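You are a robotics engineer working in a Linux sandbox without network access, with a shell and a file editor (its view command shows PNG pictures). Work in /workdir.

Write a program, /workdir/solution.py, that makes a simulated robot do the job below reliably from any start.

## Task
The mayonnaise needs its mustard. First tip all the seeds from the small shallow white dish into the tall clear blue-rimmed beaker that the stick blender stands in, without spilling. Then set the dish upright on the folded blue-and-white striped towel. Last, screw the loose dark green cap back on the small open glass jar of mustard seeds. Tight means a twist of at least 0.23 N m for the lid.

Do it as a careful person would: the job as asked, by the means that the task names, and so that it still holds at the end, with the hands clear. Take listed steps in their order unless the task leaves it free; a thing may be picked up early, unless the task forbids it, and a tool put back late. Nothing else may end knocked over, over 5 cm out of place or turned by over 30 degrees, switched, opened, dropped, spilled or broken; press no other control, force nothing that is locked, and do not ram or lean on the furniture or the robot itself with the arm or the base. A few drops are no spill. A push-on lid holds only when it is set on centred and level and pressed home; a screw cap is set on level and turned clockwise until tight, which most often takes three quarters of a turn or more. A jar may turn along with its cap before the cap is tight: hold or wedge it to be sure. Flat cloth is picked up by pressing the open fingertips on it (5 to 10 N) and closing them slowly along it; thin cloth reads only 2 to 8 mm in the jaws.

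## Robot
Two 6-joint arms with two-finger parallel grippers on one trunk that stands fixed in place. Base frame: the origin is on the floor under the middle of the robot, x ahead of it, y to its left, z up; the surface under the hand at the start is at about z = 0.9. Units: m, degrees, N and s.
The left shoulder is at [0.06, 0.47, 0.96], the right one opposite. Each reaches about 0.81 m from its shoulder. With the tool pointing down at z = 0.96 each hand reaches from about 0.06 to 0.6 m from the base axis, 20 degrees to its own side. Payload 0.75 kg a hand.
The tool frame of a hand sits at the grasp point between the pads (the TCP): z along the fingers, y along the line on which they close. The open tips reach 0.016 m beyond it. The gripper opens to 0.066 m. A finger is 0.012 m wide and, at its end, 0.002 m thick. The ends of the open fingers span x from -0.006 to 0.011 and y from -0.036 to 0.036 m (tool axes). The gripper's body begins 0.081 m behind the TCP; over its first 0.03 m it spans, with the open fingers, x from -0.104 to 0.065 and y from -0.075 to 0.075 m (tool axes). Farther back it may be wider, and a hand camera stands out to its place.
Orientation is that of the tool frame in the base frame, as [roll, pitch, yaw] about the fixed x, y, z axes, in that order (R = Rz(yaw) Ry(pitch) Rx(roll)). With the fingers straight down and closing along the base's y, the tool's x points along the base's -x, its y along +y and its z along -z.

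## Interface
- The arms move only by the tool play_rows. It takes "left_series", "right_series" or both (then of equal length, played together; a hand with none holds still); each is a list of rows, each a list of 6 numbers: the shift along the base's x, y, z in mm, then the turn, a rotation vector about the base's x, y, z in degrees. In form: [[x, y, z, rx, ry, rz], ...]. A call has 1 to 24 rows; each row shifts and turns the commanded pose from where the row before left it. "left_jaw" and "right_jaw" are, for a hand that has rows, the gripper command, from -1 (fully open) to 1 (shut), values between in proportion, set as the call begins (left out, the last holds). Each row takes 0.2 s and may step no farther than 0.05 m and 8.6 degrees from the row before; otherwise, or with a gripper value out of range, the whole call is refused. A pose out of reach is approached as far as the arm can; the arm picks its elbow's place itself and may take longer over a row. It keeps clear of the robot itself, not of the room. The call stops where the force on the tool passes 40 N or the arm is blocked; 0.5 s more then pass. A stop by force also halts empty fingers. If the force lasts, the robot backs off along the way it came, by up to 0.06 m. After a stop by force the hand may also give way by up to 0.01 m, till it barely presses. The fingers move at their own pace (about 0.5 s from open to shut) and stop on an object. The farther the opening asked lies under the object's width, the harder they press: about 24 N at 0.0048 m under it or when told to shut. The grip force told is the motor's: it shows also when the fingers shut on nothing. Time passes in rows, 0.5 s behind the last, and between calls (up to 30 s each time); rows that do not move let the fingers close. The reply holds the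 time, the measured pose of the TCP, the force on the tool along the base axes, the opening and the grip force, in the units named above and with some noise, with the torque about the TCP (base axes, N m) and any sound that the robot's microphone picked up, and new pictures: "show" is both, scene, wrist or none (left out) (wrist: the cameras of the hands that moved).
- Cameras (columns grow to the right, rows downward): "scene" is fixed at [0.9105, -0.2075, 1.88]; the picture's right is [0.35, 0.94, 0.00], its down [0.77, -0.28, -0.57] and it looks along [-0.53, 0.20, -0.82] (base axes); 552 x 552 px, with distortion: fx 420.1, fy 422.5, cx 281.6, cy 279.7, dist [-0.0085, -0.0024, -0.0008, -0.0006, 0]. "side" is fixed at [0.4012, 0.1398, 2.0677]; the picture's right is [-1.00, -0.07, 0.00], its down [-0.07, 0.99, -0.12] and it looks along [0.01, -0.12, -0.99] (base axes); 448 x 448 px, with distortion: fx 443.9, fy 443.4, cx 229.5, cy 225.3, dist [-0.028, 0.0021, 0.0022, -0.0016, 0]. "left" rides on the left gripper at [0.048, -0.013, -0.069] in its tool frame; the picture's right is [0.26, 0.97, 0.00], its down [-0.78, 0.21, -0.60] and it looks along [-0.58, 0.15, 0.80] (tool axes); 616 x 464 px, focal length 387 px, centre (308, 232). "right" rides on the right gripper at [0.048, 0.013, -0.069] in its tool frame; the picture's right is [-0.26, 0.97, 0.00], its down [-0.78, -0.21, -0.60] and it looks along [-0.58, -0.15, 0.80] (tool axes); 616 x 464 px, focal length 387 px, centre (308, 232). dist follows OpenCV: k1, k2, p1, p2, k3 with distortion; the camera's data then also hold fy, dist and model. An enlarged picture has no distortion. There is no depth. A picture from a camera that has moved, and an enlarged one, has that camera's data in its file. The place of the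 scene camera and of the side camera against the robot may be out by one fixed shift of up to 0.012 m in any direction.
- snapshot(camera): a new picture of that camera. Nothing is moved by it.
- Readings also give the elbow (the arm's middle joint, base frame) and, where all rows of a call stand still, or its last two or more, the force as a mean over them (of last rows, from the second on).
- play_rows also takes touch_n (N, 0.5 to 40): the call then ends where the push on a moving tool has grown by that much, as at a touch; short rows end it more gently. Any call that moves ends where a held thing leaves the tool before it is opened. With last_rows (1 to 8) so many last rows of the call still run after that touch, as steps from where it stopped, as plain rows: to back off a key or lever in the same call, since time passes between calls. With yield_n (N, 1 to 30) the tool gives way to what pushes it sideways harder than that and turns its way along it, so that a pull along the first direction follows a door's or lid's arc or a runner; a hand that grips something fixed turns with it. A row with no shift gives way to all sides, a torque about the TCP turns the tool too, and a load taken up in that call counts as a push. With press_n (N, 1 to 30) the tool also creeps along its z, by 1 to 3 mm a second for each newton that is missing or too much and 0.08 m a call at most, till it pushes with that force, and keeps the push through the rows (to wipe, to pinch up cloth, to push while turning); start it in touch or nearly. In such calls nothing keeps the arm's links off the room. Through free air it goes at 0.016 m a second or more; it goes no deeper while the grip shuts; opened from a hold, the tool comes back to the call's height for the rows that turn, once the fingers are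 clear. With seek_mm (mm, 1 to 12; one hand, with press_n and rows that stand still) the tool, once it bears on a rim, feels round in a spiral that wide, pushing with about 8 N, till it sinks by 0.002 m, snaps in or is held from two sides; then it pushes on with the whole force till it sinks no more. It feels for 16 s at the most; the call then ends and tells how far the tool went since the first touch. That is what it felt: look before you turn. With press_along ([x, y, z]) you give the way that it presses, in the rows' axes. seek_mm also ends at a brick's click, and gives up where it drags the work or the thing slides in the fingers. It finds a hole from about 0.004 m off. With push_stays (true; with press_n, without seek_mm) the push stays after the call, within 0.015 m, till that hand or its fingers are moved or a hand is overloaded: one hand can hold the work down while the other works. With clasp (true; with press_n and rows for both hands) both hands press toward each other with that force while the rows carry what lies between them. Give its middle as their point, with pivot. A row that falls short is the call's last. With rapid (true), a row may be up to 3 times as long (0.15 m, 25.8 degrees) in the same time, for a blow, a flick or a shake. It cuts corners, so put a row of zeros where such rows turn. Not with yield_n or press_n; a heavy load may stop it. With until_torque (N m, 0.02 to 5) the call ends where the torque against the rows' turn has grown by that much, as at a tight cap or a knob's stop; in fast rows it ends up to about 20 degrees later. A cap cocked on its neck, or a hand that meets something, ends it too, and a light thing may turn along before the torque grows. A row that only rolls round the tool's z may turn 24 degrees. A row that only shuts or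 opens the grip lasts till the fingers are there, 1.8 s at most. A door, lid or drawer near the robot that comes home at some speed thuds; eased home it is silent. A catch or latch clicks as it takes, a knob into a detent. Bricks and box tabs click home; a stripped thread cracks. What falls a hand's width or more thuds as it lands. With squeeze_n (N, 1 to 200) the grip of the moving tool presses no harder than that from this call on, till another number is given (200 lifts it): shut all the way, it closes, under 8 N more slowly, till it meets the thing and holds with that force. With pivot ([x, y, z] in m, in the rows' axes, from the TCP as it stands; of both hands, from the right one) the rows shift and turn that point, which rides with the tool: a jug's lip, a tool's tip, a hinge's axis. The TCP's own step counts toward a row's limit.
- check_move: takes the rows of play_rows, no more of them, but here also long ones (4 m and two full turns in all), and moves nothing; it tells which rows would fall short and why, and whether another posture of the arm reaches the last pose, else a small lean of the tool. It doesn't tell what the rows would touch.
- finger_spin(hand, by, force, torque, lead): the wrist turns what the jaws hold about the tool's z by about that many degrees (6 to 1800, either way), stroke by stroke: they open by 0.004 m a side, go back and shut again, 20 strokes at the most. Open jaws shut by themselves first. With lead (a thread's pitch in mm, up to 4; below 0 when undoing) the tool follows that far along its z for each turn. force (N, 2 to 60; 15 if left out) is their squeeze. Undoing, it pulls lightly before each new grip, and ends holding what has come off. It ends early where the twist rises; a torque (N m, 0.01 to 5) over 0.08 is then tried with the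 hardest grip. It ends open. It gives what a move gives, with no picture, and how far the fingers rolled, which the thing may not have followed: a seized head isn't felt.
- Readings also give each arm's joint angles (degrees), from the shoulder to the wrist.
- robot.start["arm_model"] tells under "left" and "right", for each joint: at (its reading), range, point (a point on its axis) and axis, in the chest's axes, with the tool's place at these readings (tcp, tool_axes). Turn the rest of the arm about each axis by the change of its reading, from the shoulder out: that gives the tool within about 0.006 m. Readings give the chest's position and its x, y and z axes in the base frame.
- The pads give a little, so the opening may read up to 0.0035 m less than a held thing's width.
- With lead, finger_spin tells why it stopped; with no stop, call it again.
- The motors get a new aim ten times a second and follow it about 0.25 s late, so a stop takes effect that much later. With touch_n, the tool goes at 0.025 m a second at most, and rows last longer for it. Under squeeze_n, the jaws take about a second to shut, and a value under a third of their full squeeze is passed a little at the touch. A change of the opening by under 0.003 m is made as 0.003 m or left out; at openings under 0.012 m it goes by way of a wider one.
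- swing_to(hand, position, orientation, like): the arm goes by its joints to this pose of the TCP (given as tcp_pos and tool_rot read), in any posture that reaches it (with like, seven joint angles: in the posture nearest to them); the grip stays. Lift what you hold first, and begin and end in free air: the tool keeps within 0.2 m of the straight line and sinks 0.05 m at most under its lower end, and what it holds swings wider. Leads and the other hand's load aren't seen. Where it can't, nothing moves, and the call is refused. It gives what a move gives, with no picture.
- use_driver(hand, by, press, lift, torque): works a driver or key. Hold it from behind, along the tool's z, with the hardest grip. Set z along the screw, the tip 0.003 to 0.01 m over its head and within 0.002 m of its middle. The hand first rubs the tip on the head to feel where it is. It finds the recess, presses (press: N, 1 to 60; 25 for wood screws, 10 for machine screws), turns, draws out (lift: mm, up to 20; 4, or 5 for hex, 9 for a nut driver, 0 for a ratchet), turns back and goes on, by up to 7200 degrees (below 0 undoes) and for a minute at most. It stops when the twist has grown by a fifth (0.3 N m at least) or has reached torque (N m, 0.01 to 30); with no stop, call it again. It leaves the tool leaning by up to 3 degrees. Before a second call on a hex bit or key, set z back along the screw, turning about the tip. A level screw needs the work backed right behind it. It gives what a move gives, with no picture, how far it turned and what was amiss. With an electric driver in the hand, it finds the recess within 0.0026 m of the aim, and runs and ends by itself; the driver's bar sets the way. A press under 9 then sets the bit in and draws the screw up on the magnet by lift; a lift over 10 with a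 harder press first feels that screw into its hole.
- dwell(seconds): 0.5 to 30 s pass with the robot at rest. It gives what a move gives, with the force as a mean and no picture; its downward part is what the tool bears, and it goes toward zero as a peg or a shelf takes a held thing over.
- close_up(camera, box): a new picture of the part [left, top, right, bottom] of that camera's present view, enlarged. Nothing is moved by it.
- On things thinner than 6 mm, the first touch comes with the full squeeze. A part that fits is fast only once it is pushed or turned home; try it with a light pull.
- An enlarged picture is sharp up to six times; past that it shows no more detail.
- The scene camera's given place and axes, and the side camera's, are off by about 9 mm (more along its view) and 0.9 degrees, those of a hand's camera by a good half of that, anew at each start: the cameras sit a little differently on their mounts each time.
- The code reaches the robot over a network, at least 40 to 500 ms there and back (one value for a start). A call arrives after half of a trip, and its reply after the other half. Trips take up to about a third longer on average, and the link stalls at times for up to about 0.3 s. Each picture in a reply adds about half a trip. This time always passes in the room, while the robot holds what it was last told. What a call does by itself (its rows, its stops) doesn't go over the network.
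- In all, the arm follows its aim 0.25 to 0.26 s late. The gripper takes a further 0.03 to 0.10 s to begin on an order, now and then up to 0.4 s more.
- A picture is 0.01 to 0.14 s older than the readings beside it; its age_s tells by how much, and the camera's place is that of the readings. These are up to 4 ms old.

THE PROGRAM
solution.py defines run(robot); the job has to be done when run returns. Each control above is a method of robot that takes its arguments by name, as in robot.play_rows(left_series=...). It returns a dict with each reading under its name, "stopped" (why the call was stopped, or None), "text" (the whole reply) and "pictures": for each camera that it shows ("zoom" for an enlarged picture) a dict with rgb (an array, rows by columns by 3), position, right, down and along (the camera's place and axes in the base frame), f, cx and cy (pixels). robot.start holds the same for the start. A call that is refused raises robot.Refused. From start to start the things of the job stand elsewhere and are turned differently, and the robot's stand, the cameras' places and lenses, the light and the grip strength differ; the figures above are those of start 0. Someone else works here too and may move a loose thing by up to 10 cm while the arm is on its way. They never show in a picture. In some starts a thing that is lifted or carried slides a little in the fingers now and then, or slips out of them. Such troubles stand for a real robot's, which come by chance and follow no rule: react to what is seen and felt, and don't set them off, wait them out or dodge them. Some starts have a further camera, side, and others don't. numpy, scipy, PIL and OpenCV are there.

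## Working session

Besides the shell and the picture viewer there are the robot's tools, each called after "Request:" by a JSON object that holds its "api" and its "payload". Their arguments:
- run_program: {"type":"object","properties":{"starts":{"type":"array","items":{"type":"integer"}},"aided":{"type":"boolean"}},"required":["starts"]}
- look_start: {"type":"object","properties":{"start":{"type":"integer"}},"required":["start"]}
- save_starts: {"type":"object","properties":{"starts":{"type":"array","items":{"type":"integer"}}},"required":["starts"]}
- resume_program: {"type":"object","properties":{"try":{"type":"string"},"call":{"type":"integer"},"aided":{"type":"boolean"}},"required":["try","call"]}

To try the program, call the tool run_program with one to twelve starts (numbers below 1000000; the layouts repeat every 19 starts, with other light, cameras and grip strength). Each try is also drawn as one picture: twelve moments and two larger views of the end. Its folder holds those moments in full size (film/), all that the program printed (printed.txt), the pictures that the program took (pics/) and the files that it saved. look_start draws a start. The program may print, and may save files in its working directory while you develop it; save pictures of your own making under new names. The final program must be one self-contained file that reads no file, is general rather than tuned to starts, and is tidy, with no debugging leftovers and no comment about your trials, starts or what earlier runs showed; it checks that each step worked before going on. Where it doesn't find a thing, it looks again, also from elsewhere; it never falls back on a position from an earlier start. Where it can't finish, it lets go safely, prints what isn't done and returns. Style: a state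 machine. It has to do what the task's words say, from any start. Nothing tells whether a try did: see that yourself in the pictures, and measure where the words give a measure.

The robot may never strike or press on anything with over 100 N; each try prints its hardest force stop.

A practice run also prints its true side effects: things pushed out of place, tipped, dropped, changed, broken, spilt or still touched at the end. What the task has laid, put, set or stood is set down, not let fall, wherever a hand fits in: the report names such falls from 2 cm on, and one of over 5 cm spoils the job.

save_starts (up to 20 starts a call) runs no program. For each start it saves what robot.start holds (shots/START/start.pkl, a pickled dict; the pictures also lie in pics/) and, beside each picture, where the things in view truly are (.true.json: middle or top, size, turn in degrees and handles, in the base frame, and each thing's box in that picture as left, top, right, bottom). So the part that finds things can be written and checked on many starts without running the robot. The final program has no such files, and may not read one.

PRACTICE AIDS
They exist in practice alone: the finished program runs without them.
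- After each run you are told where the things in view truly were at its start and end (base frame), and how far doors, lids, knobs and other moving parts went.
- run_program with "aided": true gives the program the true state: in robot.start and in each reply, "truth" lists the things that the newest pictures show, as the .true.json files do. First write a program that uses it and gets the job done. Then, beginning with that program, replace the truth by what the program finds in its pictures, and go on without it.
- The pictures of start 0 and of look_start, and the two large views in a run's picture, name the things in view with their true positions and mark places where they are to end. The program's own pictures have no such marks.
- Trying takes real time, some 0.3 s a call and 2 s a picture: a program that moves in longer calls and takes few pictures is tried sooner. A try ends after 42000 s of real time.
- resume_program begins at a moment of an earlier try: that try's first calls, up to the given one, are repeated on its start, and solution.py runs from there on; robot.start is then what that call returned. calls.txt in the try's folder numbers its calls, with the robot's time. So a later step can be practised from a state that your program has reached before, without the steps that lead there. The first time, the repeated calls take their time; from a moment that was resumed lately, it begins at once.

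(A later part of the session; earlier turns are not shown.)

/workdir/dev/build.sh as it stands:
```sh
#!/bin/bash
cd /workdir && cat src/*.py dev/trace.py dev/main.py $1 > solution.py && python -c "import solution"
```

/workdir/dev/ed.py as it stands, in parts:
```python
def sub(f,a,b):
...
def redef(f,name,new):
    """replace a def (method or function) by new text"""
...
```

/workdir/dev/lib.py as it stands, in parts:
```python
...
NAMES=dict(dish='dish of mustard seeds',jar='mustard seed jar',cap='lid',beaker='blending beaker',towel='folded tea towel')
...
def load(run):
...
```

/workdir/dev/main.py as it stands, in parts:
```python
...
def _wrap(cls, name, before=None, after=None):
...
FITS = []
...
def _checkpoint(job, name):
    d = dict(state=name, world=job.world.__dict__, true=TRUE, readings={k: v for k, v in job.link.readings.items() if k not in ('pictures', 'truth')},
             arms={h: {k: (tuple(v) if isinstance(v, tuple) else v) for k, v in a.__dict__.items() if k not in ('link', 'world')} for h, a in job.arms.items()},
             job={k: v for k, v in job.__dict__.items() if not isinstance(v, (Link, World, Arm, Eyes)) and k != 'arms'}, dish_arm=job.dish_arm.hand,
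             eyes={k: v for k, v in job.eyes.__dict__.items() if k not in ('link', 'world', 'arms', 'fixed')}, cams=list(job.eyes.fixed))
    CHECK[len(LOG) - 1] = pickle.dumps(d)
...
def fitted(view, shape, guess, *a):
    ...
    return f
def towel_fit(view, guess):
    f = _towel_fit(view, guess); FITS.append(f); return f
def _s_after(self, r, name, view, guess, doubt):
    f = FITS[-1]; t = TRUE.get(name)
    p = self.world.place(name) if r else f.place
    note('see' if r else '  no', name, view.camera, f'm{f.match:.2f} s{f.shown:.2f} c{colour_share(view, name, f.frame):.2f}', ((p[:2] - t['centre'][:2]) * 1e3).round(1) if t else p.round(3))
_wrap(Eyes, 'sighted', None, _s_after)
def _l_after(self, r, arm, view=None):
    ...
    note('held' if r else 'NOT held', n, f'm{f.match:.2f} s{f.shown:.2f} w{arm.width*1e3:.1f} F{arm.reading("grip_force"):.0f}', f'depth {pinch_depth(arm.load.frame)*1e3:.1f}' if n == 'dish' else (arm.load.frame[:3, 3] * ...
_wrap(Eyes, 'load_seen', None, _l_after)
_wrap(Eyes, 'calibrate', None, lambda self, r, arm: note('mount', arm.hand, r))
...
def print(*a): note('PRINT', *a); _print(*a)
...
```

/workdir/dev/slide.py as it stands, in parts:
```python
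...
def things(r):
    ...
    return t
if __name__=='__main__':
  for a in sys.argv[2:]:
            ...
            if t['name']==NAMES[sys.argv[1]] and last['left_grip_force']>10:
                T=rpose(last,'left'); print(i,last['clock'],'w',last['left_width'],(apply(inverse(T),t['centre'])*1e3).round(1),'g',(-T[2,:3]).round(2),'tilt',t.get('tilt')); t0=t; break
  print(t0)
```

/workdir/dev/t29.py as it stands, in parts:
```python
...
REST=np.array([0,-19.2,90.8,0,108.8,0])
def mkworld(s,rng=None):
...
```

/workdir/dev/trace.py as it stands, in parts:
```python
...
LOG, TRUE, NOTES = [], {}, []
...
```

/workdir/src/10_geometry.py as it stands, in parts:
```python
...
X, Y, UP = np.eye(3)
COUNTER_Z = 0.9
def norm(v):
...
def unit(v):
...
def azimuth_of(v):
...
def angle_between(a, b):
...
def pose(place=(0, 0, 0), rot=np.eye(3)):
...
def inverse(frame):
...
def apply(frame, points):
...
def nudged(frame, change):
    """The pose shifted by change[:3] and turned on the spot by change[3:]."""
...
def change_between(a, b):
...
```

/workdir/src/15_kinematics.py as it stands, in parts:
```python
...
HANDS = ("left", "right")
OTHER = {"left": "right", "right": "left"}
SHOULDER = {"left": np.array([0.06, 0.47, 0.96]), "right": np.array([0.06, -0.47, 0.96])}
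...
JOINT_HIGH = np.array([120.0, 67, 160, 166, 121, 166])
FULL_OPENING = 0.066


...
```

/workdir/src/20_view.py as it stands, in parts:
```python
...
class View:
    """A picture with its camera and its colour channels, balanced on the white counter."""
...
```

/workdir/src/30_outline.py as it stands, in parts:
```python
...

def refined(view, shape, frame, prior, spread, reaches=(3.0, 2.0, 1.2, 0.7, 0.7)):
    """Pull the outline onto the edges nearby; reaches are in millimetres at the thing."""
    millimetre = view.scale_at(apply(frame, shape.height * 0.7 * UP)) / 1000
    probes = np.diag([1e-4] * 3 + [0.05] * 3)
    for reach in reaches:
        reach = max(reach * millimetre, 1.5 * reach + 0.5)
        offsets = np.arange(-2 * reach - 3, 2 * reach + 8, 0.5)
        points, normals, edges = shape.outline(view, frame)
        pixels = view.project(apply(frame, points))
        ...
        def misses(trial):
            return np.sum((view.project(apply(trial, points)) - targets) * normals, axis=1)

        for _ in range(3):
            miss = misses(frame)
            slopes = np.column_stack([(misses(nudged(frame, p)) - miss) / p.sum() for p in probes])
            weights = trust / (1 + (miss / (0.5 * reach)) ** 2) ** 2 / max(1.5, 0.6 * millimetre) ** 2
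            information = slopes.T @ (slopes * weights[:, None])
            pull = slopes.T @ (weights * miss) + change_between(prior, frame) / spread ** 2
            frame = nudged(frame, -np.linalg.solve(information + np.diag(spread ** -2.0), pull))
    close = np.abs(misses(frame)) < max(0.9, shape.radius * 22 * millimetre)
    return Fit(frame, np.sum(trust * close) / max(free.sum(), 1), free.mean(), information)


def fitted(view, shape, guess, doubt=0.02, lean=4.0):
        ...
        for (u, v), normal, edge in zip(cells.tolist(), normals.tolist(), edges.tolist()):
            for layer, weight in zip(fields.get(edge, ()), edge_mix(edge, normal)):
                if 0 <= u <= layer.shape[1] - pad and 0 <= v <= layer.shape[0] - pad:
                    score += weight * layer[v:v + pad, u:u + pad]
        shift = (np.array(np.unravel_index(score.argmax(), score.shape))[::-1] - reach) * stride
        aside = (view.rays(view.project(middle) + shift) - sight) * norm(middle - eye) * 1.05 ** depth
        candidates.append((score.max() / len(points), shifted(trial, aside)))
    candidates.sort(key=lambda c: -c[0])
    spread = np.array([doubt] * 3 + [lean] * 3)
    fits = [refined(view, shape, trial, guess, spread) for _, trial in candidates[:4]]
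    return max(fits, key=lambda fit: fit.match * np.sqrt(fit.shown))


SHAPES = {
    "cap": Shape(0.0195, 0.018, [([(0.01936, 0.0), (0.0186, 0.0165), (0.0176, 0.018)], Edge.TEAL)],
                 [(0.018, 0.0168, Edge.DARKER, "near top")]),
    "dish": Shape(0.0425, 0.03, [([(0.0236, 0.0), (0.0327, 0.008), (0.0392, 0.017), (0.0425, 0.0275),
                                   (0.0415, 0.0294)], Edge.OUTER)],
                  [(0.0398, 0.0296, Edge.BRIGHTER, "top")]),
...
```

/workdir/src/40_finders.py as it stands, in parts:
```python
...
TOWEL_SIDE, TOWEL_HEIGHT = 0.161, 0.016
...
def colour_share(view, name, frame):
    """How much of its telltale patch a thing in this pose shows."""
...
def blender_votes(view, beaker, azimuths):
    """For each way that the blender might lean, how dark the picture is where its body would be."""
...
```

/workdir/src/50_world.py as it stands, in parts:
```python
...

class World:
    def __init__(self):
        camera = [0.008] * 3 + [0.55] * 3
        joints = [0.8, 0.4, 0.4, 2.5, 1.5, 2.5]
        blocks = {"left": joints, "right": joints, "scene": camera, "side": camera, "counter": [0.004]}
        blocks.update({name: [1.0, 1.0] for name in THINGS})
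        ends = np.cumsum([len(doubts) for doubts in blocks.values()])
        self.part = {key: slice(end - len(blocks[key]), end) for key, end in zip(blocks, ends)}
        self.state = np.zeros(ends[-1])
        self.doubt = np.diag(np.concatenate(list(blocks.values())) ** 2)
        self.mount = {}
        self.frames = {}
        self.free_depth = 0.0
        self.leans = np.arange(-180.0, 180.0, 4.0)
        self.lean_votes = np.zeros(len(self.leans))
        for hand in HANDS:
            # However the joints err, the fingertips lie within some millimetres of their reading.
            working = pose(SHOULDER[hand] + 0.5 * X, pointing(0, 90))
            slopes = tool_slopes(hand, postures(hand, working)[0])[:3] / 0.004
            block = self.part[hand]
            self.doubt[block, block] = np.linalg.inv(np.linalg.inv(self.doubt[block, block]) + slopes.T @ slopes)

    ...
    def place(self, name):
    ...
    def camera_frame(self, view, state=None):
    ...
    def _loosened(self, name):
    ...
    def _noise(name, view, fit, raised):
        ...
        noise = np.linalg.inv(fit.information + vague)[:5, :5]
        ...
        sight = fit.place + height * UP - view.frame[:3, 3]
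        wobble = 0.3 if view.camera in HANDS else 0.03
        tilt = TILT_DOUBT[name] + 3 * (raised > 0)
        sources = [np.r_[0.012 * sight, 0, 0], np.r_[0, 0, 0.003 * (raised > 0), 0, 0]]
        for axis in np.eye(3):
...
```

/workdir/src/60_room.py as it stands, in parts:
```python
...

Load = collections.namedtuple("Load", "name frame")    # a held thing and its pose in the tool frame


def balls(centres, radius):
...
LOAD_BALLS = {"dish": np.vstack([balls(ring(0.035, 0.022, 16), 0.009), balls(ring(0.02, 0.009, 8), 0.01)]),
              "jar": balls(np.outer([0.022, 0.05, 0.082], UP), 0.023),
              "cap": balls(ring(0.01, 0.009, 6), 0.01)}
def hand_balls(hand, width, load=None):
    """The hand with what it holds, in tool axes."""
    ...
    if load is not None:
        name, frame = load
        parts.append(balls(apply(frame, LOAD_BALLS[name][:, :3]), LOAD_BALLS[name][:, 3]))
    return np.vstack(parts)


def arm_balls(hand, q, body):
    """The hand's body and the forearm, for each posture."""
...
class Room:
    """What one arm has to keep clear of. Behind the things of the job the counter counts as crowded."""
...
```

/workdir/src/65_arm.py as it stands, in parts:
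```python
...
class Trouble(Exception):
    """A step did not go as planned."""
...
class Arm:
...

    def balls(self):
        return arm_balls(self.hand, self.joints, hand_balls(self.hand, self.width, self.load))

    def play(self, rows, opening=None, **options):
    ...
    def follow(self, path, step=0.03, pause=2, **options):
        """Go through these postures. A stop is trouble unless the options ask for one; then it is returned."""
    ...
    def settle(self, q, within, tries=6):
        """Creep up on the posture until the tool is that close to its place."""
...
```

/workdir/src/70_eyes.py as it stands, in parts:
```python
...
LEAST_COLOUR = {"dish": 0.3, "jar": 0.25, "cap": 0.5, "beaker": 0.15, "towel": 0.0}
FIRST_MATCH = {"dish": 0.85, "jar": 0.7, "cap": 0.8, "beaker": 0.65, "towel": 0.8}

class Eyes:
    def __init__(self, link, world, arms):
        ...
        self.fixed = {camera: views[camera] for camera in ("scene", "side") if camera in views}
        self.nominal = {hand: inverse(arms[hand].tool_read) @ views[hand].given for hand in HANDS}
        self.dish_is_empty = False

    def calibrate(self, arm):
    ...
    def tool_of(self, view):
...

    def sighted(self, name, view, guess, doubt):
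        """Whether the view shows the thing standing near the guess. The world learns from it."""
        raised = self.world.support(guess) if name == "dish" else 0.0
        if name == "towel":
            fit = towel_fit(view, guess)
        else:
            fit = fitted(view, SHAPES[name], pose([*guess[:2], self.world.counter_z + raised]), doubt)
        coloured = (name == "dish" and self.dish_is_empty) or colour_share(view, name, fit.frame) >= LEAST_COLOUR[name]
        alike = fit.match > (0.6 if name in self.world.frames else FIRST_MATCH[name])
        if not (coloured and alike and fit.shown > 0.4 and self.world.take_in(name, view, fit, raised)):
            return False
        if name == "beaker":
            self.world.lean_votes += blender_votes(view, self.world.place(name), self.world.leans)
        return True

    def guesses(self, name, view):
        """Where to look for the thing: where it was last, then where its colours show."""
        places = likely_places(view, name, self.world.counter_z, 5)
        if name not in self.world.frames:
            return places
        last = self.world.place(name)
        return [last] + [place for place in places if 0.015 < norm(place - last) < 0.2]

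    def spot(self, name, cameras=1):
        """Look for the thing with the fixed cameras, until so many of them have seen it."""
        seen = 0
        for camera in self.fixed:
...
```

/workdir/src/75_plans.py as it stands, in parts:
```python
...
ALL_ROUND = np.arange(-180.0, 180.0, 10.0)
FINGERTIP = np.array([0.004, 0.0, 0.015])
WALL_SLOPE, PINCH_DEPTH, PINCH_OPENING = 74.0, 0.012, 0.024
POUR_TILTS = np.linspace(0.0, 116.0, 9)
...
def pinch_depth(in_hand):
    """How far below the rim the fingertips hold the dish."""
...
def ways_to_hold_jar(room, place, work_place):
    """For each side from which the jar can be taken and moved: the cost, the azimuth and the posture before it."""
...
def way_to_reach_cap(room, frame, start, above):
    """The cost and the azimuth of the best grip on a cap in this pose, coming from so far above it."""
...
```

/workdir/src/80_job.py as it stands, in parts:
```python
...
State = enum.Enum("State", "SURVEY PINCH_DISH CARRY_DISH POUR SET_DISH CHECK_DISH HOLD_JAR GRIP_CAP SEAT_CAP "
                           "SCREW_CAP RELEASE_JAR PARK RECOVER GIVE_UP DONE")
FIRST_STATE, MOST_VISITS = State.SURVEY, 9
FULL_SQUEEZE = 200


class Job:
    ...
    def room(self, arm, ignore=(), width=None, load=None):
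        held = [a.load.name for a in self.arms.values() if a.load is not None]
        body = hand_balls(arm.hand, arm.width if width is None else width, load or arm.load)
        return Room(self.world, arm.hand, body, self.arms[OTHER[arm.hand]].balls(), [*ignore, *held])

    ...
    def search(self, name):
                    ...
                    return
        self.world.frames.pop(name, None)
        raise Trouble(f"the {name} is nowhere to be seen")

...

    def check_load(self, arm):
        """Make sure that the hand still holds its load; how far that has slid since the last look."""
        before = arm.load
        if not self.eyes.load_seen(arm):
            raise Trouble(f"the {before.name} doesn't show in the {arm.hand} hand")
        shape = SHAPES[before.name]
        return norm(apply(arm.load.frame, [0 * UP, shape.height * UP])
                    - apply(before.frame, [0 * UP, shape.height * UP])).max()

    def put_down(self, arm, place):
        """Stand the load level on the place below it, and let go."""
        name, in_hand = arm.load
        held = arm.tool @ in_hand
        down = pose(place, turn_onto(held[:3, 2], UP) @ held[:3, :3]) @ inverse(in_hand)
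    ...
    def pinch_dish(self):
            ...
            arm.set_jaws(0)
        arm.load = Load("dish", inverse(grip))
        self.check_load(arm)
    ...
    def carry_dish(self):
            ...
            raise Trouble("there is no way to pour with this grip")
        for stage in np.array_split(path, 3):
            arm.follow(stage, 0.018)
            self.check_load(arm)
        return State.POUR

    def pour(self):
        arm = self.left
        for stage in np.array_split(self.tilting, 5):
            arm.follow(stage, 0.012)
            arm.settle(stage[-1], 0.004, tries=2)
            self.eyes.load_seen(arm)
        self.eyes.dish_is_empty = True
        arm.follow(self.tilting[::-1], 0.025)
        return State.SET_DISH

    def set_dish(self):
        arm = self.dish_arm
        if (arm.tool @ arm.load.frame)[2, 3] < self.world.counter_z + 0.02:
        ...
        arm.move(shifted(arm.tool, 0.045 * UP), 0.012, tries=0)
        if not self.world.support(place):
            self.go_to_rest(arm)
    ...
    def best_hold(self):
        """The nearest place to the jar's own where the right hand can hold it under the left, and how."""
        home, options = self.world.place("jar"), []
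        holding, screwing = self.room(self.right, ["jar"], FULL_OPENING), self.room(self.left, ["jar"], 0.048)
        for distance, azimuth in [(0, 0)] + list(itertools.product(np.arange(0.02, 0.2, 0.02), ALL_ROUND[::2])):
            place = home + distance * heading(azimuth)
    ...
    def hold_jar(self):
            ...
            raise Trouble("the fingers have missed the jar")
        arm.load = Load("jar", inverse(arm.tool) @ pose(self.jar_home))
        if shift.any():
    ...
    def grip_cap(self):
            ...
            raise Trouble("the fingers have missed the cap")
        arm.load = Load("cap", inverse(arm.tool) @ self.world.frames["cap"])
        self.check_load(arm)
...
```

View /workdir/dev/m.png

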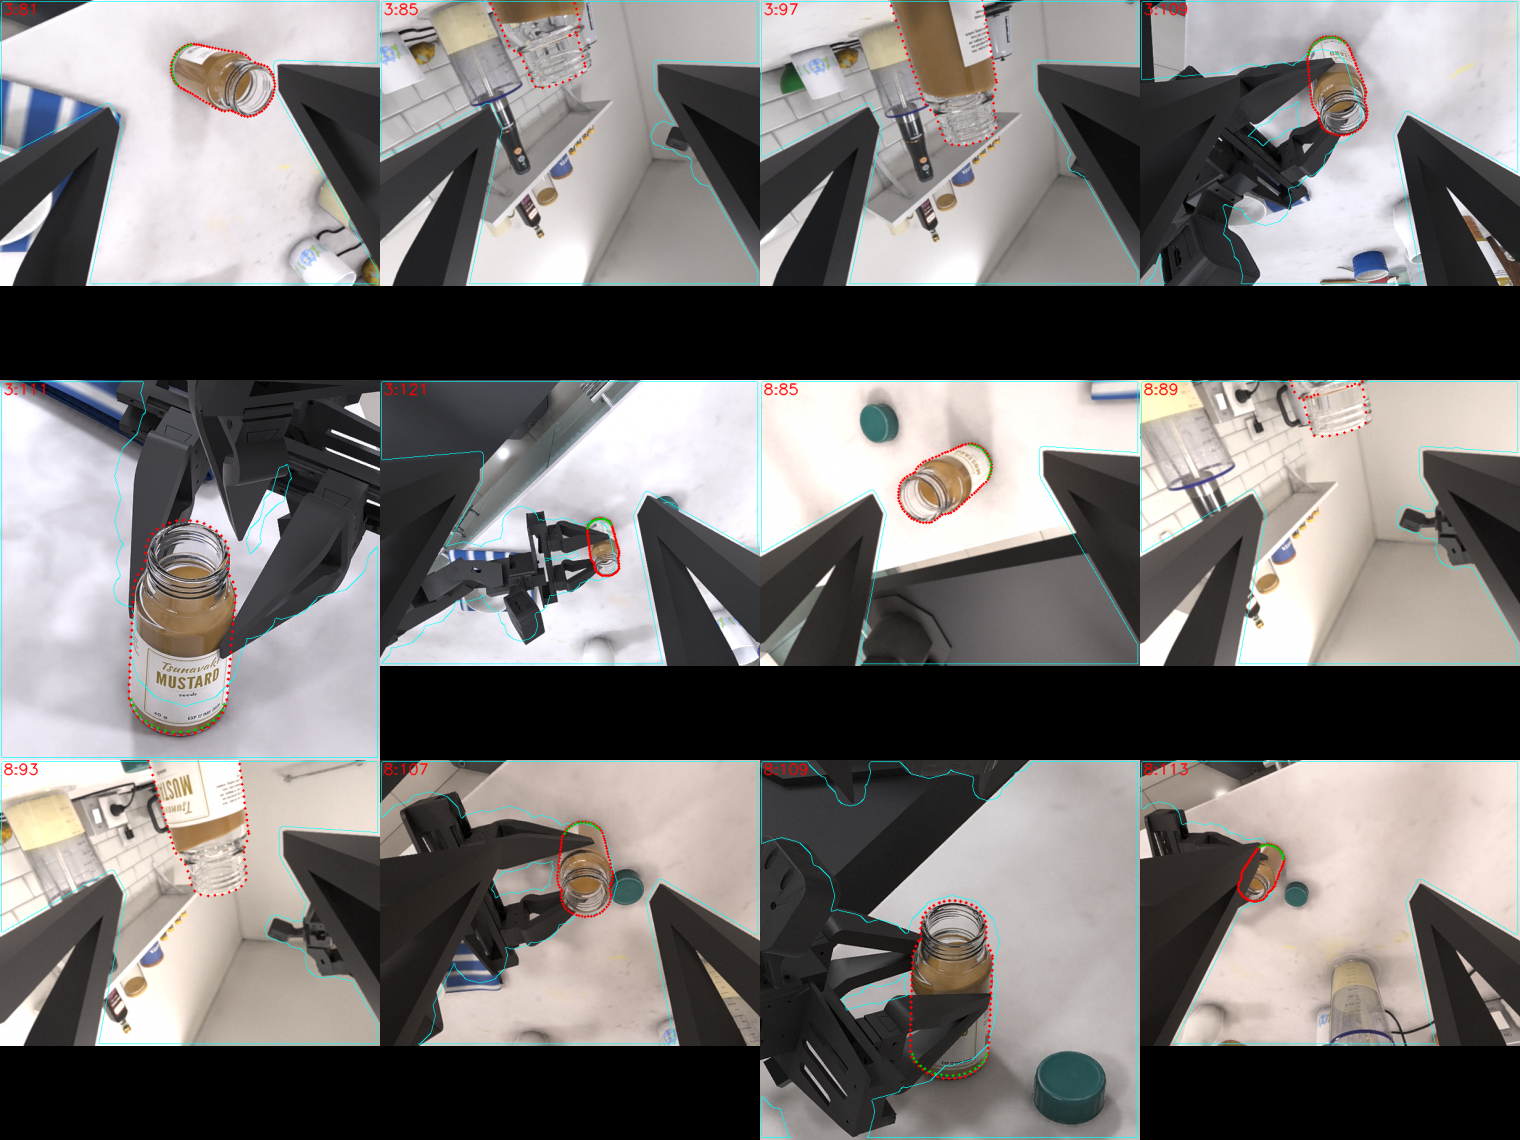

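```bash
cd /workdir && python - <<'E'
exec(open('dev/ed.py').read())
sub('30','def refined(view, shape, frame, prior, spread, reaches','def refined(view, shape, frame, prior, stiffness, reaches')
sub('30','''change_between(prior, frame) / spread ** 2
            frame = nudged(frame, -np.linalg.solve(information + np.diag(spread ** -2.0), pull))''','''stiffness @ change_between(prior, frame)
            frame = nudged(frame, -np.linalg.solve(information + stiffness, pull))''')
sub('30','''    spread = np.array([doubt] * 3 + [lean] * 3)
    fits = [refined(view, shape, trial, guess, spread) for _, trial in candidates[:4]]
    return max(fits, key=lambda fit: fit.match * np.sqrt(fit.shown))
''','''    stiffness = np.diag(np.array([doubt] * 3 + [lean] * 3) ** -2.0)
    fits = [refined(view, shape, trial, guess, stiffness) for _, trial in candidates[:4]]
    return max(fits, key=lambda fit: fit.match * np.sqrt(fit.shown))


def fitted_in_hand(view, shape, taken, pinch, rocking):
    """The best pose of a held shape. Since it was taken it can only have slid and swung between the fingers."""
    axes, lever = pinch[:3, :3].T, taken[:3, 3] - pinch[:3, 3]
    slides = np.hstack([axes, 0 * axes]) * np.c_[[0.002, 0.001, 0.002]]
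    swings = np.hstack([np.radians(np.cross(axes, lever)), axes]) * np.c_[[rocking, 4.0, rocking]]
    sinking = np.r_[-0.005 * unit(taken[:3, 2] - axes[1] * (axes[1] @ taken[:3, 2])), 0, 0, 0]
    ways = np.vstack([slides, swings, sinking])
    stiffness = 8 * np.linalg.inv(ways.T @ ways)
    fits = [refined(view, shape, nudged(taken, sunk * sinking + swung * swings[1]), taken, stiffness)
            for sunk, swung in ((0, 0), (1, 0), (2, 0), (1, -2.5), (1, 2.5))]

    def merit(fit):
        change = change_between(taken, fit.frame)
        return fit.match - 0.001 * change @ stiffness @ change

    return max(fits, key=merit)
''')
sub('60','''Load = collections.namedtuple("Load", "name frame")    # a held thing and its pose in the tool frame
''','''# A held thing, with its pose in the tool frame as last seen and as it was taken.
Load = collections.namedtuple("Load", "name frame taken", defaults=[None])
''')
sub('60','''        name, frame = load
        parts.append(balls(apply(frame, LOAD_BALLS[name][:, :3]), LOAD_BALLS[name][:, 3]))
''','''        parts.append(balls(apply(load.frame, LOAD_BALLS[load.name][:, :3]), LOAD_BALLS[load.name][:, 3]))
''')
sub('65','''    def balls(self):
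        return arm_balls(self.hand, self.joints, hand_balls(self.hand, self.width, self.load))
''','''    def balls(self, load=None):
        return arm_balls(self.hand, self.joints, hand_balls(self.hand, self.width, load))

    def take(self, name, in_hand):
        self.load = Load(name, in_hand, in_hand)
''')
sub('75','FINGERTIP = np.array([0.004, 0.0, 0.015])\n','')
sub('15','FULL_OPENING = 0.066\n','FULL_OPENING, FINGERTIP = 0.066, np.array([0.004, 0.0, 0.015])\n')
redef('70','load_seen','''
    def load_seen(self, arm):
        """Find anew how the held thing sits in the fingers; False if it doesn't show there."""
        view, name = self.view(arm.hand), arm.load.name
        tool = self.tool_of(view)
        fit = fitted_in_hand(view, SHAPES[name], tool @ arm.load.taken, tool @ pose(FINGERTIP), ROCKING[name])
        if fit.match < 0.6 or fit.shown < 0.12:
            return False
        arm.load = arm.load._replace(frame=inverse(tool) @ fit.frame)
        return True
''')
sub('70','FIRST_MATCH = ','ROCKING = {"dish": 3.0, "cap": 1.5}    # degrees by which a held thing may lean against a finger\nFIRST_MATCH = ')
sub('80','self.arms[OTHER[arm.hand]].balls(), [*ignore, *held])','self.arms[OTHER[arm.hand]].balls(), [*ignore, *held])')
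sub('80','        held = [a.load.name for a in self.arms.values() if a.load is not None]\n','        held = [] if arm.load is None else [arm.load.name]\n')
sub('80','name, in_hand = arm.load\n','name, in_hand, _ = arm.load\n')
sub('80','arm.load = Load("dish", inverse(grip))','arm.take("dish", inverse(grip))')
sub('80','arm.load = Load("jar", ','arm.take("jar", ')
sub('80','arm.load = Load("cap", ','arm.take("cap", ')
sub('dev/main.py','def towel_fit(view, guess):','''_fih = fitted_in_hand
def fitted_in_hand(view, shape, guess, *a):
    f = _fih(view, shape, guess, *a); FITS.append(f)
    LOG[-1][3].setdefault('fits', []).append(([n for n, s in SHAPES.items() if s is shape][0], view.frame.copy(), guess, a, f.frame, f.match, f.shown)); LOG[-1][3]['free'] = cv2.imencode('.png', (view.free * 255).astype(np.uint8))[1]
    return f
def towel_fit(view, guess):''')
E
cat > dev/t42.py <<'E'
import time
exec(open('/workdir/dev/slide.py').read().replace("__name__=='__main__'","0"))
ims=[];lab=[]
for run,idx in (('010_start3',[41,43,45,47,49,53,62,67]),('010_start8',[41,43,45,47,49,53,62,68]),('010_start1',[43])):
    log=load(run); C=pickle.load(open(f'runs/{run}/check.pkl','rb')); W=pickle.loads(C[sorted(C)[1]])['world']; mount=W['mount']['left']
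    for i in idx:
        e=log[i]; v=View(e[2]['pictures']['left'],'left'); v.frame=e[3]['fits'][0][1]; v.free=cv2.imdecode(e[3]['free'],0).astype(np.float32)/255
        tool=v.frame@inverse(mount)
        if i==idx[0]: taken=inverse(tool)@e[3]['fits'][0][2]
        t0=time.time(); f=fitted_in_hand(v,SHAPES['dish'],tool@taken,tool@pose(FINGERTIP),3.0); dt=time.time()-t0
        t=[t for t in things(e[2]) if t['name']==NAMES['dish']][0]; w=[l[2]['left_width'] for l in log[:i+1] if 'left_width' in l[2]][-1]
        print(run[4:],i,f'm{f.match:.2f} s{f.shown:.2f} w{w*1e3:.1f} depth {pinch_depth(inverse(tool)@f.frame)*1e3:.1f} tilt {angle_between(f.axis,UP):.0f} / {t.get("tilt")}',((apply(f.frame,.015*UP)-t['centre'])*1e3).round(1),f'{dt:.2f}s')
E
python dev/t42.py 2>&1 | tail -40
```

```text
start3 41 m0.84 s0.27 w7.4 depth 12.4 tilt 2 / 4 [ 2.5 -5.8 -3.6] 0.10s
start3 43 m0.85 s0.28 w7.4 depth 12.2 tilt 1 / 3 [ 2.1 -5.5 -3. ] 0.09s
start3 45 m0.57 s0.28 w7.4 depth 12.5 tilt 3 / 1 [ 2.3 -6.3 -2.8] 0.09s
start3 47 m0.49 s0.28 w7.4 depth 11.9 tilt 5 / 2 [ 2.4 -7.7 -4.3] 0.09s
start3 49 m0.56 s0.27 w7.4 depth 12.4 tilt 4 / 2 [ 4.8 -8.3 -2.4] 0.09s
start3 53 m0.69 s0.28 w7.4 depth 12.3 tilt 48 / 45 [ 4.4 -8.3 -1.6] 0.09s
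start3 62 m0.66 s0.27 w3.6 depth 11.8 tilt 6 / 3 [ 4.  -7.1 -0.6] 0.09s
start3 67 m0.80 s0.29 w3.6 depth 11.0 tilt 12 / 11 [ 1.8 -3.5 -2. ] 0.10s
start8 41 m0.89 s0.49 w7.7 depth 12.1 tilt 2 / 2 [ 0.   2.  -1.2] 0.10s
start8 43 m0.85 s0.49 w7.7 depth 11.8 tilt 1 / 1 [ 0.6  1.  -1.5] 0.10s
start8 45 m0.87 s0.49 w7.7 depth 12.0 tilt 3 / 2 [ 0.6  1.6 -0.9] 0.10s
start8 47 m0.79 s0.62 w3.4 depth 8.8 tilt 7 / 5 [0.6 2.9 0.4] 0.10s
start8 49 m0.66 s0.65 w3.4 depth 9.4 tilt 7 / 5 [-1.1  3.9  2.4] 0.10s
start8 53 m0.72 s0.61 w2.6 depth 8.3 tilt 50 / 46 [ 0.4  2.4 -0. ] 0.11s
start8 62 m0.74 s0.62 w2.1 depth 6.0 tilt 8 / 10 [0.3 2.8 1.7] 0.10s
start8 68 m0.67 s0.62 w1.9 depth 5.8 tilt 48 / 46 [-0.2  1.   3.4] 0.10s
start1 43 m0.93 s0.20 w2.9 depth 12.0 tilt 1 / 4 [7.  1.9 0.7] 0.10s
```

```bash
cd /workdir && python - <<'E'
exec(open('dev/ed.py').read())
sub('30','stiffness = 8 * np','stiffness = 4 * np')
sub('70','fit.match < 0.6 or fit.shown < 0.12','fit.match < 0.4 or fit.shown < 0.1')
redef('50','take_in','''
    def change_posture(self, hand, joints_read):
        """An arm errs a little differently in each posture."""
        travel = min(np.abs(joints_read - self.last_posture.get(hand, joints_read)).max() / 60, 2)
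        self.doubt[self.part[hand], self.part[hand]] += np.diag(POSTURE_DOUBT ** 2) * travel
        self.last_posture[hand] = joints_read

    def seems_moved(self, name, view, fit):
        sighting = self._sighting(name, view, fit)
        return self._surprise(self.doubt, *sighting) > self._surprise(self._loosened(name), *sighting) + 11

    def take_in(self, name, view, fit, moved):
        """Learn from a sighting of a thing that stands upright; False if it can't be that."""
        doubt = self._loosened(name) if moved else self.doubt
        miss, slopes, noise = self._sighting(name, view, fit)
        surprise = self._surprise(doubt, miss, slopes, noise)
        if surprise > 45:
            return False
        gain = doubt @ slopes.T @ np.linalg.inv(slopes @ doubt @ slopes.T + noise * max(1, surprise / 10))
        self.state = self.state - gain @ miss
        doubt = doubt - gain @ slopes @ doubt
        self.doubt = (doubt + doubt.T) / 2
        view.frame = self.camera_frame(view)
        self.frames[name] = pose(np.r_[self.state[self.part[name]], self.counter_z + self.support(name, fit.place)])
        if name != "beaker":
            self.free_depth = max(self.free_depth, self.place(name)[0] + 0.09)
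        return True

    def _sighting(self, name, view, fit):
        """How the sighting differs from what is known, how that depends on the state, and its noise."""
        seen, raised = inverse(view.frame) @ fit.frame, self.support(name, fit.place)

        def misses(state):
            frame = self.camera_frame(view, state) @ seen
            foot = np.r_[state[self.part[name]], COUNTER_Z + raised + state[self.part["counter"]]]
            return np.r_[frame[:3, 3] - foot, np.degrees([-frame[1, 2], frame[0, 2]])]

        miss = misses(self.state)
        slopes = np.column_stack([(misses(self.state + d) - miss) * 1e4 for d in 1e-4 * np.eye(len(self.state))])
        return miss, slopes, self._noise(name, view, fit, raised)

    @staticmethod
    def _surprise(doubt, miss, slopes, noise):
        return miss @ np.linalg.solve(slopes @ doubt @ slopes.T + noise, miss)
''')
redef('50','support','''
    def support(self, name, place):
        """How far above the counter the thing stands at that place."""
        if name == "towel" or "towel" not in self.frames:
            return 0.0
        return TOWEL_HEIGHT * (norm((place - self.place("towel"))[:2]) < TOWEL_SIDE / 2)
''')
sub('50','np.r_[0.012 * sight, 0, 0]','np.r_[0.01 * sight / max(fit.shown, 0.2) ** 2, 0, 0]')
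sub('50','wobble = 0.3 if','wobble = 0.2 if')
sub('50','        self.mount = {}\n','        self.mount, self.last_posture = {}, {}\n')
sub('50','\n\n\nclass World','\nPOSTURE_DOUBT = np.array([0.05, 0.1, 0.1, 0.3, 0.3, 0.3])\n\n\nclass World')
redef('70','sighted','''
    def sighted(self, name, view, guess, doubt):
        """Whether the view shows the thing standing near the guess. The world learns from it."""
        world, known = self.world, name in self.world.frames
        if name == "towel":
            fit = towel_fit(view, guess)
        else:
            fit = fitted(view, SHAPES[name], pose([*guess[:2], world.counter_z + world.support(name, guess)]), doubt)
        if known and norm(fit.place - world.place(name)) < 0.015:
            alike = fit.match > 0.6 and fit.shown > 0.3
        else:
            emptied = name == "dish" and self.dish_is_empty
            alike = (fit.match > LEAST_MATCH[name] - 0.08 * known and fit.shown > 0.5
                     and (emptied or colour_share(view, name, fit.frame) >= LEAST_COLOUR[name]))
        if not alike:
            return False
        moved = not known or world.seems_moved(name, view, fit)
        if moved and known and view.camera in HANDS:
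            # The arm may err instead; a fixed camera can tell.
            moved = not self.spot(name)
        if not world.take_in(name, view, fit, moved):
            return False
        if name == "beaker":
            world.lean_votes += blender_votes(view, world.place(name), world.leans)
        return True
''')
sub('70','FIRST_MATCH = ','LEAST_MATCH = ')
sub('70','''tool_read)
        view.frame = self''','''tool_read)
            self.world.change_posture(camera, view.joints_read)
        view.frame = self''')
sub('80','self.world.support(place)','self.world.support("dish", place)')
sub('dev/main.py','''def _s_after(self, r, name, view, guess, doubt):
    f = FITS[-1]; t''','''_STACK = []; _CHI = [0]
def _t_before(self, name, view, fit, moved):
    _CHI[0] = f"chi {self._surprise(self._loosened(name) if moved else self.doubt, *self._sighting(name, view, fit)):.0f}" + (' MOVED' if moved and name in self.frames else '')
_wrap(World, 'take_in', _t_before)
def _s_after(self, r, name, view, guess, doubt):
    f = FITS[_STACK.pop()]; t''')
sub('dev/main.py',"if t else p.round(3))\n_wrap(Eyes, 'sighted', None, _s_after)","if t else p.round(3), _CHI[0]); _CHI[0] = ''\n_wrap(Eyes, 'sighted', lambda *a: _STACK.append(len(FITS)), _s_after)")
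E
cat dev/t29.py | head -30; python - <<'E'
import pickle,numpy as np
np.set_printoptions(precision=2,suppress=True)
for r in ('010_start3','010_start8'):
    C=pickle.load(open(f'/workdir/runs/{r}/check.pkl','rb'))
    for k in sorted(C)[1:]:
        d=pickle.loads(C[k]); s=d['world']['state']; print(r,k,d['state'],s[:6],s[6:12],s[24]*1e3)
E
```

```text
exec(open('/workdir/dev/lib.py').read())
import time,warnings
warnings.simplefilter('error',RuntimeWarning)
REST=np.array([0,-19.2,90.8,0,108.8,0])
def mkworld(s,rng=None):
    w=World(); T=truth(s)
    if rng is not None:
        n=rng.choice(['dish','dish','jar','cap','towel'])
        while 1:
            p=T[n]+rng.uniform(.04,.1)*heading(rng.uniform(0,360))
            if p[0]>.26+FOOTPRINT[n][0] and all(norm(p-v)>FOOTPRINT[n][0]+FOOTPRINT[k][0]+.02 for k,v in T.items() if k!=n): break
        T[n]=p
    for k,v in T.items(): w.frames[k]=pose(v)
    w.lean_votes[np.abs(w.leans-20)<3]=1; w.free_depth=max(v[0] for k,v in T.items() if k!='beaker')+.09
    return w
oth=arm_balls('right',REST,hand_balls('right',.066))
def plan(w):
    opts=[]
    for k,(G,dis) in enumerate(RIM_GRIPS):
        held=Room(w,'left',hand_balls('left',.005,Load('dish',inverse(G))),oth[-1:],('dish',))
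        pours=ways_to_pour(w,held,inverse(G)); picks=ways_to_pinch(Room(w,'left',hand_balls('left',.024),oth[-1:],('dish',)),w.place('dish'),G,REST)
        opts+=[(dis+a+b,k,a,b,q,p,held) for a,q in picks for b,p in pours]
    opts.sort(key=lambda o:o[0])
    for n,(c,k,a,b,q,p,held) in enumerate(opts):
        if level_carry(held,inverse(RIM_GRIPS[k][0]),q,p[0]) is not None:
            t=w.place('towel')+.017*UP; room=Room(w,'left',held.body,oth[-1:],('dish','towel'))
            qq,pl=way_to_set_down(room,[t+d*unit((SHOULDER['left']-t)*[1,1,0]) for d in np.arange(0,.15,.01)],inverse(RIM_GRIPS[k][0]),p[0])
            return f'n{n} grip {k} pick {a:.1f} pour {b:.1f} {q[2:].round()} {p[0][2:].round()} {p[-1][2:].round()} towel off {norm(pl-t) if pl is not None else 9:.2f}'
if __name__=='__main__':
  for s in range(19):
010_start3 30 PINCH_DISH [ 0.84 -0.18 -0.06 -3.77 -1.42 -1.4 ] [0. 0. 0. 0. 0. 0.] 0.22669402051792883
010_start3 41 CARRY_DISH [ 0.61 -0.06  0.15 -3.32 -2.04 -1.77] [0. 0. 0. 0. 0. 0.] -1.2722409287347518
010_start3 49 POUR [ 0.61 -0.06  0.15 -3.32 -2.04 -1.77] [0. 0. 0. 0. 0. 0.] -1.2722409287347518
010_start3 61 SET_DISH [ 0.61 -0.06  0.15 -3.32 -2.04 -1.77] [0. 0. 0. 0. 0. 0.] -1.2722409287347518
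010_start3 73 CHECK_DISH [ 0.61 -0.07  0.14 -3.32 -2.04 -1.78] [0. 0. 0. 0. 0. 0.] -1.2494548998267911
010_start3 79 HOLD_JAR [ 0.6  -0.07  0.14 -3.31 -2.05 -1.88] [0. 0. 0. 0. 0. 0.] -1.2559848221344443
010_start3 87 HOLD_JAR [ 0.6  -0.13  0.12 -3.3  -2.01 -1.92] [ 0.07  0.32  0.1  -0.25  1.4   2.34] -0.41881818371755375
010_start3 107 GRIP_CAP [ 0.74 -0.27  0.27 -3.27 -1.91 -2.01] [-0.66  0.22  0.1  -0.76  2.3   5.51] -0.1585546054942335
010_start3 165 GRIP_CAP [ 0.82 -0.23  0.23 -3.44 -1.91 -1.76] [-0.68  0.23  0.11 -0.78  2.33  5.54] -0.4326113007984087
010_start8 30 PINCH_DISH [-0.4   0.12 -0.15  1.91  0.08  0.51] [0. 0. 0. 0. 0. 0.] 1.5383276038288949
010_start8 41 CARRY_DISH [-0.47  0.18 -0.16  2.11  0.11  0.3 ] [0. 0. 0. 0. 0. 0.] 0.6744986349069575
010_start8 49 POUR [-0.47  0.18 -0.16  2.11  0.11  0.3 ] [0. 0. 0. 0. 0. 0.] 0.6744986349069575
010_start8 61 SET_DISH [-0.47  0.18 -0.16  2.11  0.11  0.3 ] [0. 0. 0. 0. 0. 0.] 0.6744986349069575
010_start8 76 CHECK_DISH [-0.47  0.18 -0.16  2.11  0.11  0.3 ] [0. 0. 0. 0. 0. 0.] 0.6799274300403156
010_start8 82 HOLD_JAR [-0.43  0.21 -0.14  1.98  0.21  0.54] [0. 0. 0. 0. 0. 0.] 0.6235148160256304
010_start8 105 GRIP_CAP [-0.59  0.18 -0.16  1.93  0.36  0.63] [-0.33  0.19 -0.37  0.38  1.16 -3.37] 0.9985253284928355
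010_start8 135 GRIP_CAP [-0.59  0.18 -0.16  1.93  0.36  0.63] [-0.33  0.19 -0.37  0.38  1.16 -3.37] 0.9985253284928355
```

```bash
cd /workdir && python - <<'E'
exec(open('dev/ed.py').read())
sub('50','joints = [0.8, 0.4, 0.4, 2.5, 1.5, 2.5]','joints = [0.8, 0.4, 0.4, 3.0, 2.0, 3.2]')
E
cat > dev/t43.py <<'E'
exec(open('/workdir/dev/t29.py').read().replace("__name__=='__main__'","0"))
class FA(Arm):
    def __init__(s,h,w): s.hand,s.world,s.load,s.rest=h,w,None,REST; s.q=REST; s.w=.066
    joints=joints_read=property(lambda s:s.q); width=property(lambda s:s.w)
def mkjob(w):
    j=Job.__new__(Job); j.world=w; j.arms={h:FA(h,w) for h in HANDS}; j.left,j.right=j.arms['left'],j.arms['right']; return j
if __name__=='__main__':
  for s in range(19):
    w=mkworld(s); w.frames['dish']=pose(w.place('towel')+.016*UP); j=mkjob(w); home=w.place('jar')
    h=ways_to_hold_jar(j.room(j.right,['jar'],.066),home,home); o=way_to_reach_cap(j.room(j.left,['jar'],.048),pose(home+.085*UP),REST,.05)
    t0=time.time(); p,side,q=j.best_hold(); dt=time.time()-t0
    print(s,home[:2].round(2),f'L{norm((home-SHOULDER["left"])[:2]):.2f} R{norm((home-SHOULDER["right"])[:2]):.2f} over {o[0]:.1f}',f'hold {h[0][0]:.1f} {h[0][2][2:].round()}' if h else 'none',f'-> {norm(p-home):.2f} side {side-azimuth_of(home-SHOULDER["right"]):.0f}',q[2:].round(),f'{dt:.1f}s')
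E
python dev/t43.py 2>&1 | tail -40
```

```text
0 [0.31 0.01] L0.52 R0.54 over inf hold 1.6 [136.   0. -44.  -0.] -> 0.02 side 0 [136.   0. -44.  -0.] 0.4s
1 [0.29 0.02] L0.51 R0.54 over 0.4 hold 1.6 [137.   0. -44.   0.] -> 0.00 side 0 [137.   0. -44.   0.] 0.4s
2 [0.34 0.05] L0.50 R0.59 over 0.4 hold 1.6 [125.  -0. -40.   0.] -> 0.00 side 0 [125.  -0. -40.   0.] 0.3s
3 [0.33 0.11] L0.46 R0.64 over 0.3 hold 2.0 [111.  41. -40. -28.] -> 0.00 side -15 [111.  41. -40. -28.] 0.4s
4 [0.48 0.15] L0.53 R0.75 over inf hold 2.1 [ 83.  -0. -21.  -0.] -> 0.02 side 0 [ 83.  -0. -21.  -0.] 0.4s
5 [0.41 0.1 ] L0.51 R0.67 over 0.4 hold 1.6 [106.  -0. -31.   0.] -> 0.00 side 0 [106.  -0. -31.   0.] 0.4s
6 [0.34 0.2 ] L0.38 R0.73 over 0.3 hold 1.7 [ 91.   0. -24.   0.] -> 0.00 side 0 [ 91.   0. -24.   0.] 0.3s
7 [0.28 0.18] L0.37 R0.68 over 0.3 hold 1.6 [104.   0. -30.  -0.] -> 0.00 side 0 [104.   0. -30.  -0.] 0.5s
8 [0.34 0.13] L0.44 R0.66 over 0.3 hold 1.6 [110.  -0. -33.   0.] -> 0.00 side 0 [110.  -0. -33.   0.] 0.3s
9 [0.31 0.21] L0.37 R0.72 over 0.3 hold 1.7 [ 93.  -0. -25.   0.] -> 0.00 side 0 [ 93.  -0. -25.   0.] 0.4s
10 [0.37 0.08] L0.49 R0.63 over 0.4 hold 1.6 [116.   0. -36.  -0.] -> 0.00 side 0 [116.   0. -36.  -0.] 0.3s
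11 [0.34 0.08] L0.49 R0.61 over 0.4 hold 1.6 [120.  -0. -38.  -0.] -> 0.00 side 0 [120.  -0. -38.  -0.] 0.4s
12 [ 0.41 -0.01] L0.59 R0.58 over inf hold 1.9 [125.  39. -46. -24.] -> 0.10 side -15 [125.  39. -46. -24.] 0.4s
13 [ 0.36 -0.  ] L0.56 R0.56 over inf hold 1.6 [133.   0. -43.  -0.] -> 0.06 side 0 [133.   0. -43.  -0.] 0.4s
14 [0.36 0.12] L0.46 R0.66 over 0.3 hold 1.6 [109.  -0. -33.  -0.] -> 0.00 side 0 [109.  -0. -33.  -0.] 0.3s
15 [0.36 0.16] L0.43 R0.70 over 0.3 hold 1.6 [100.   0. -29.  -0.] -> 0.00 side 0 [100.   0. -29.  -0.] 0.5s
16 [0.32 0.1 ] L0.45 R0.63 over 0.3 hold 1.8 [116.  21. -38. -15.] -> 0.00 side -8 [116.  21. -38. -15.] 0.4s
17 [0.29 0.16] L0.39 R0.67 over 0.3 hold 1.6 [107.  -0. -32.   0.] -> 0.00 side 0 [107.  -0. -32.   0.] 0.4s
18 [0.37 0.14] L0.45 R0.68 over 0.3 hold 1.6 [104.   0. -31.  -0.] -> 0.00 side 0 [104.   0. -31.  -0.] 0.4s
```

```bash
cd /workdir && python - <<'E'
exec(open('dev/ed.py').read())
sub('80','''        holding, screwing = self.room(self.right, ["jar"], FULL_OPENING), self.room(self.left, ["jar"], 0.048)
''','''        holding = self.room(self.right, ["jar"], FULL_OPENING)
        screwing = Room(self.world, "left", hand_balls("left", 0.048), np.zeros((0, 4)), ["jar"])
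''')
redef('80','check_load','''
    def check_load(self, arm):
        """Make sure that the hand still holds its load, and see how that sits now."""
        least, most = HELD_WIDTH[arm.load.name]
        if not least < arm.width < most:
            raise Trouble(f"the {arm.load.name} isn't in the {arm.hand} hand")
        self.eyes.load_seen(arm)
''')
sub('80','FULL_SQUEEZE = 200\n','FULL_SQUEEZE = 200\nHELD_WIDTH = {"dish": (0.0008, 0.014), "jar": (0.036, 0.048), "cap": (0.031, 0.043)}\n')
redef('80','pour','''
    def pour(self):
        arm = self.left
        arm.follow(self.tilting[:13], 0.022)
        arm.settle(self.tilting[12], 0.004, tries=2)
        self.eyes.view("left")
        arm.follow(self.tilting[13:], 0.011, pause=4)
        self.eyes.view("left")
        self.eyes.dish_is_empty = True
        arm.follow(self.tilting[::-1], 0.03)
        return State.SET_DISH
''')
sub('80','''        for stage in np.array_split(path, 3):
            arm.follow(stage, 0.018)
            self.check_load(arm)
''','''        arm.follow(path, 0.018)
        self.check_load(arm)
''')
sub('80','''        self.world.frames.pop(name, None)
''','')
E
dev/build.sh dev/e7.py
```

```text
(no output)
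```

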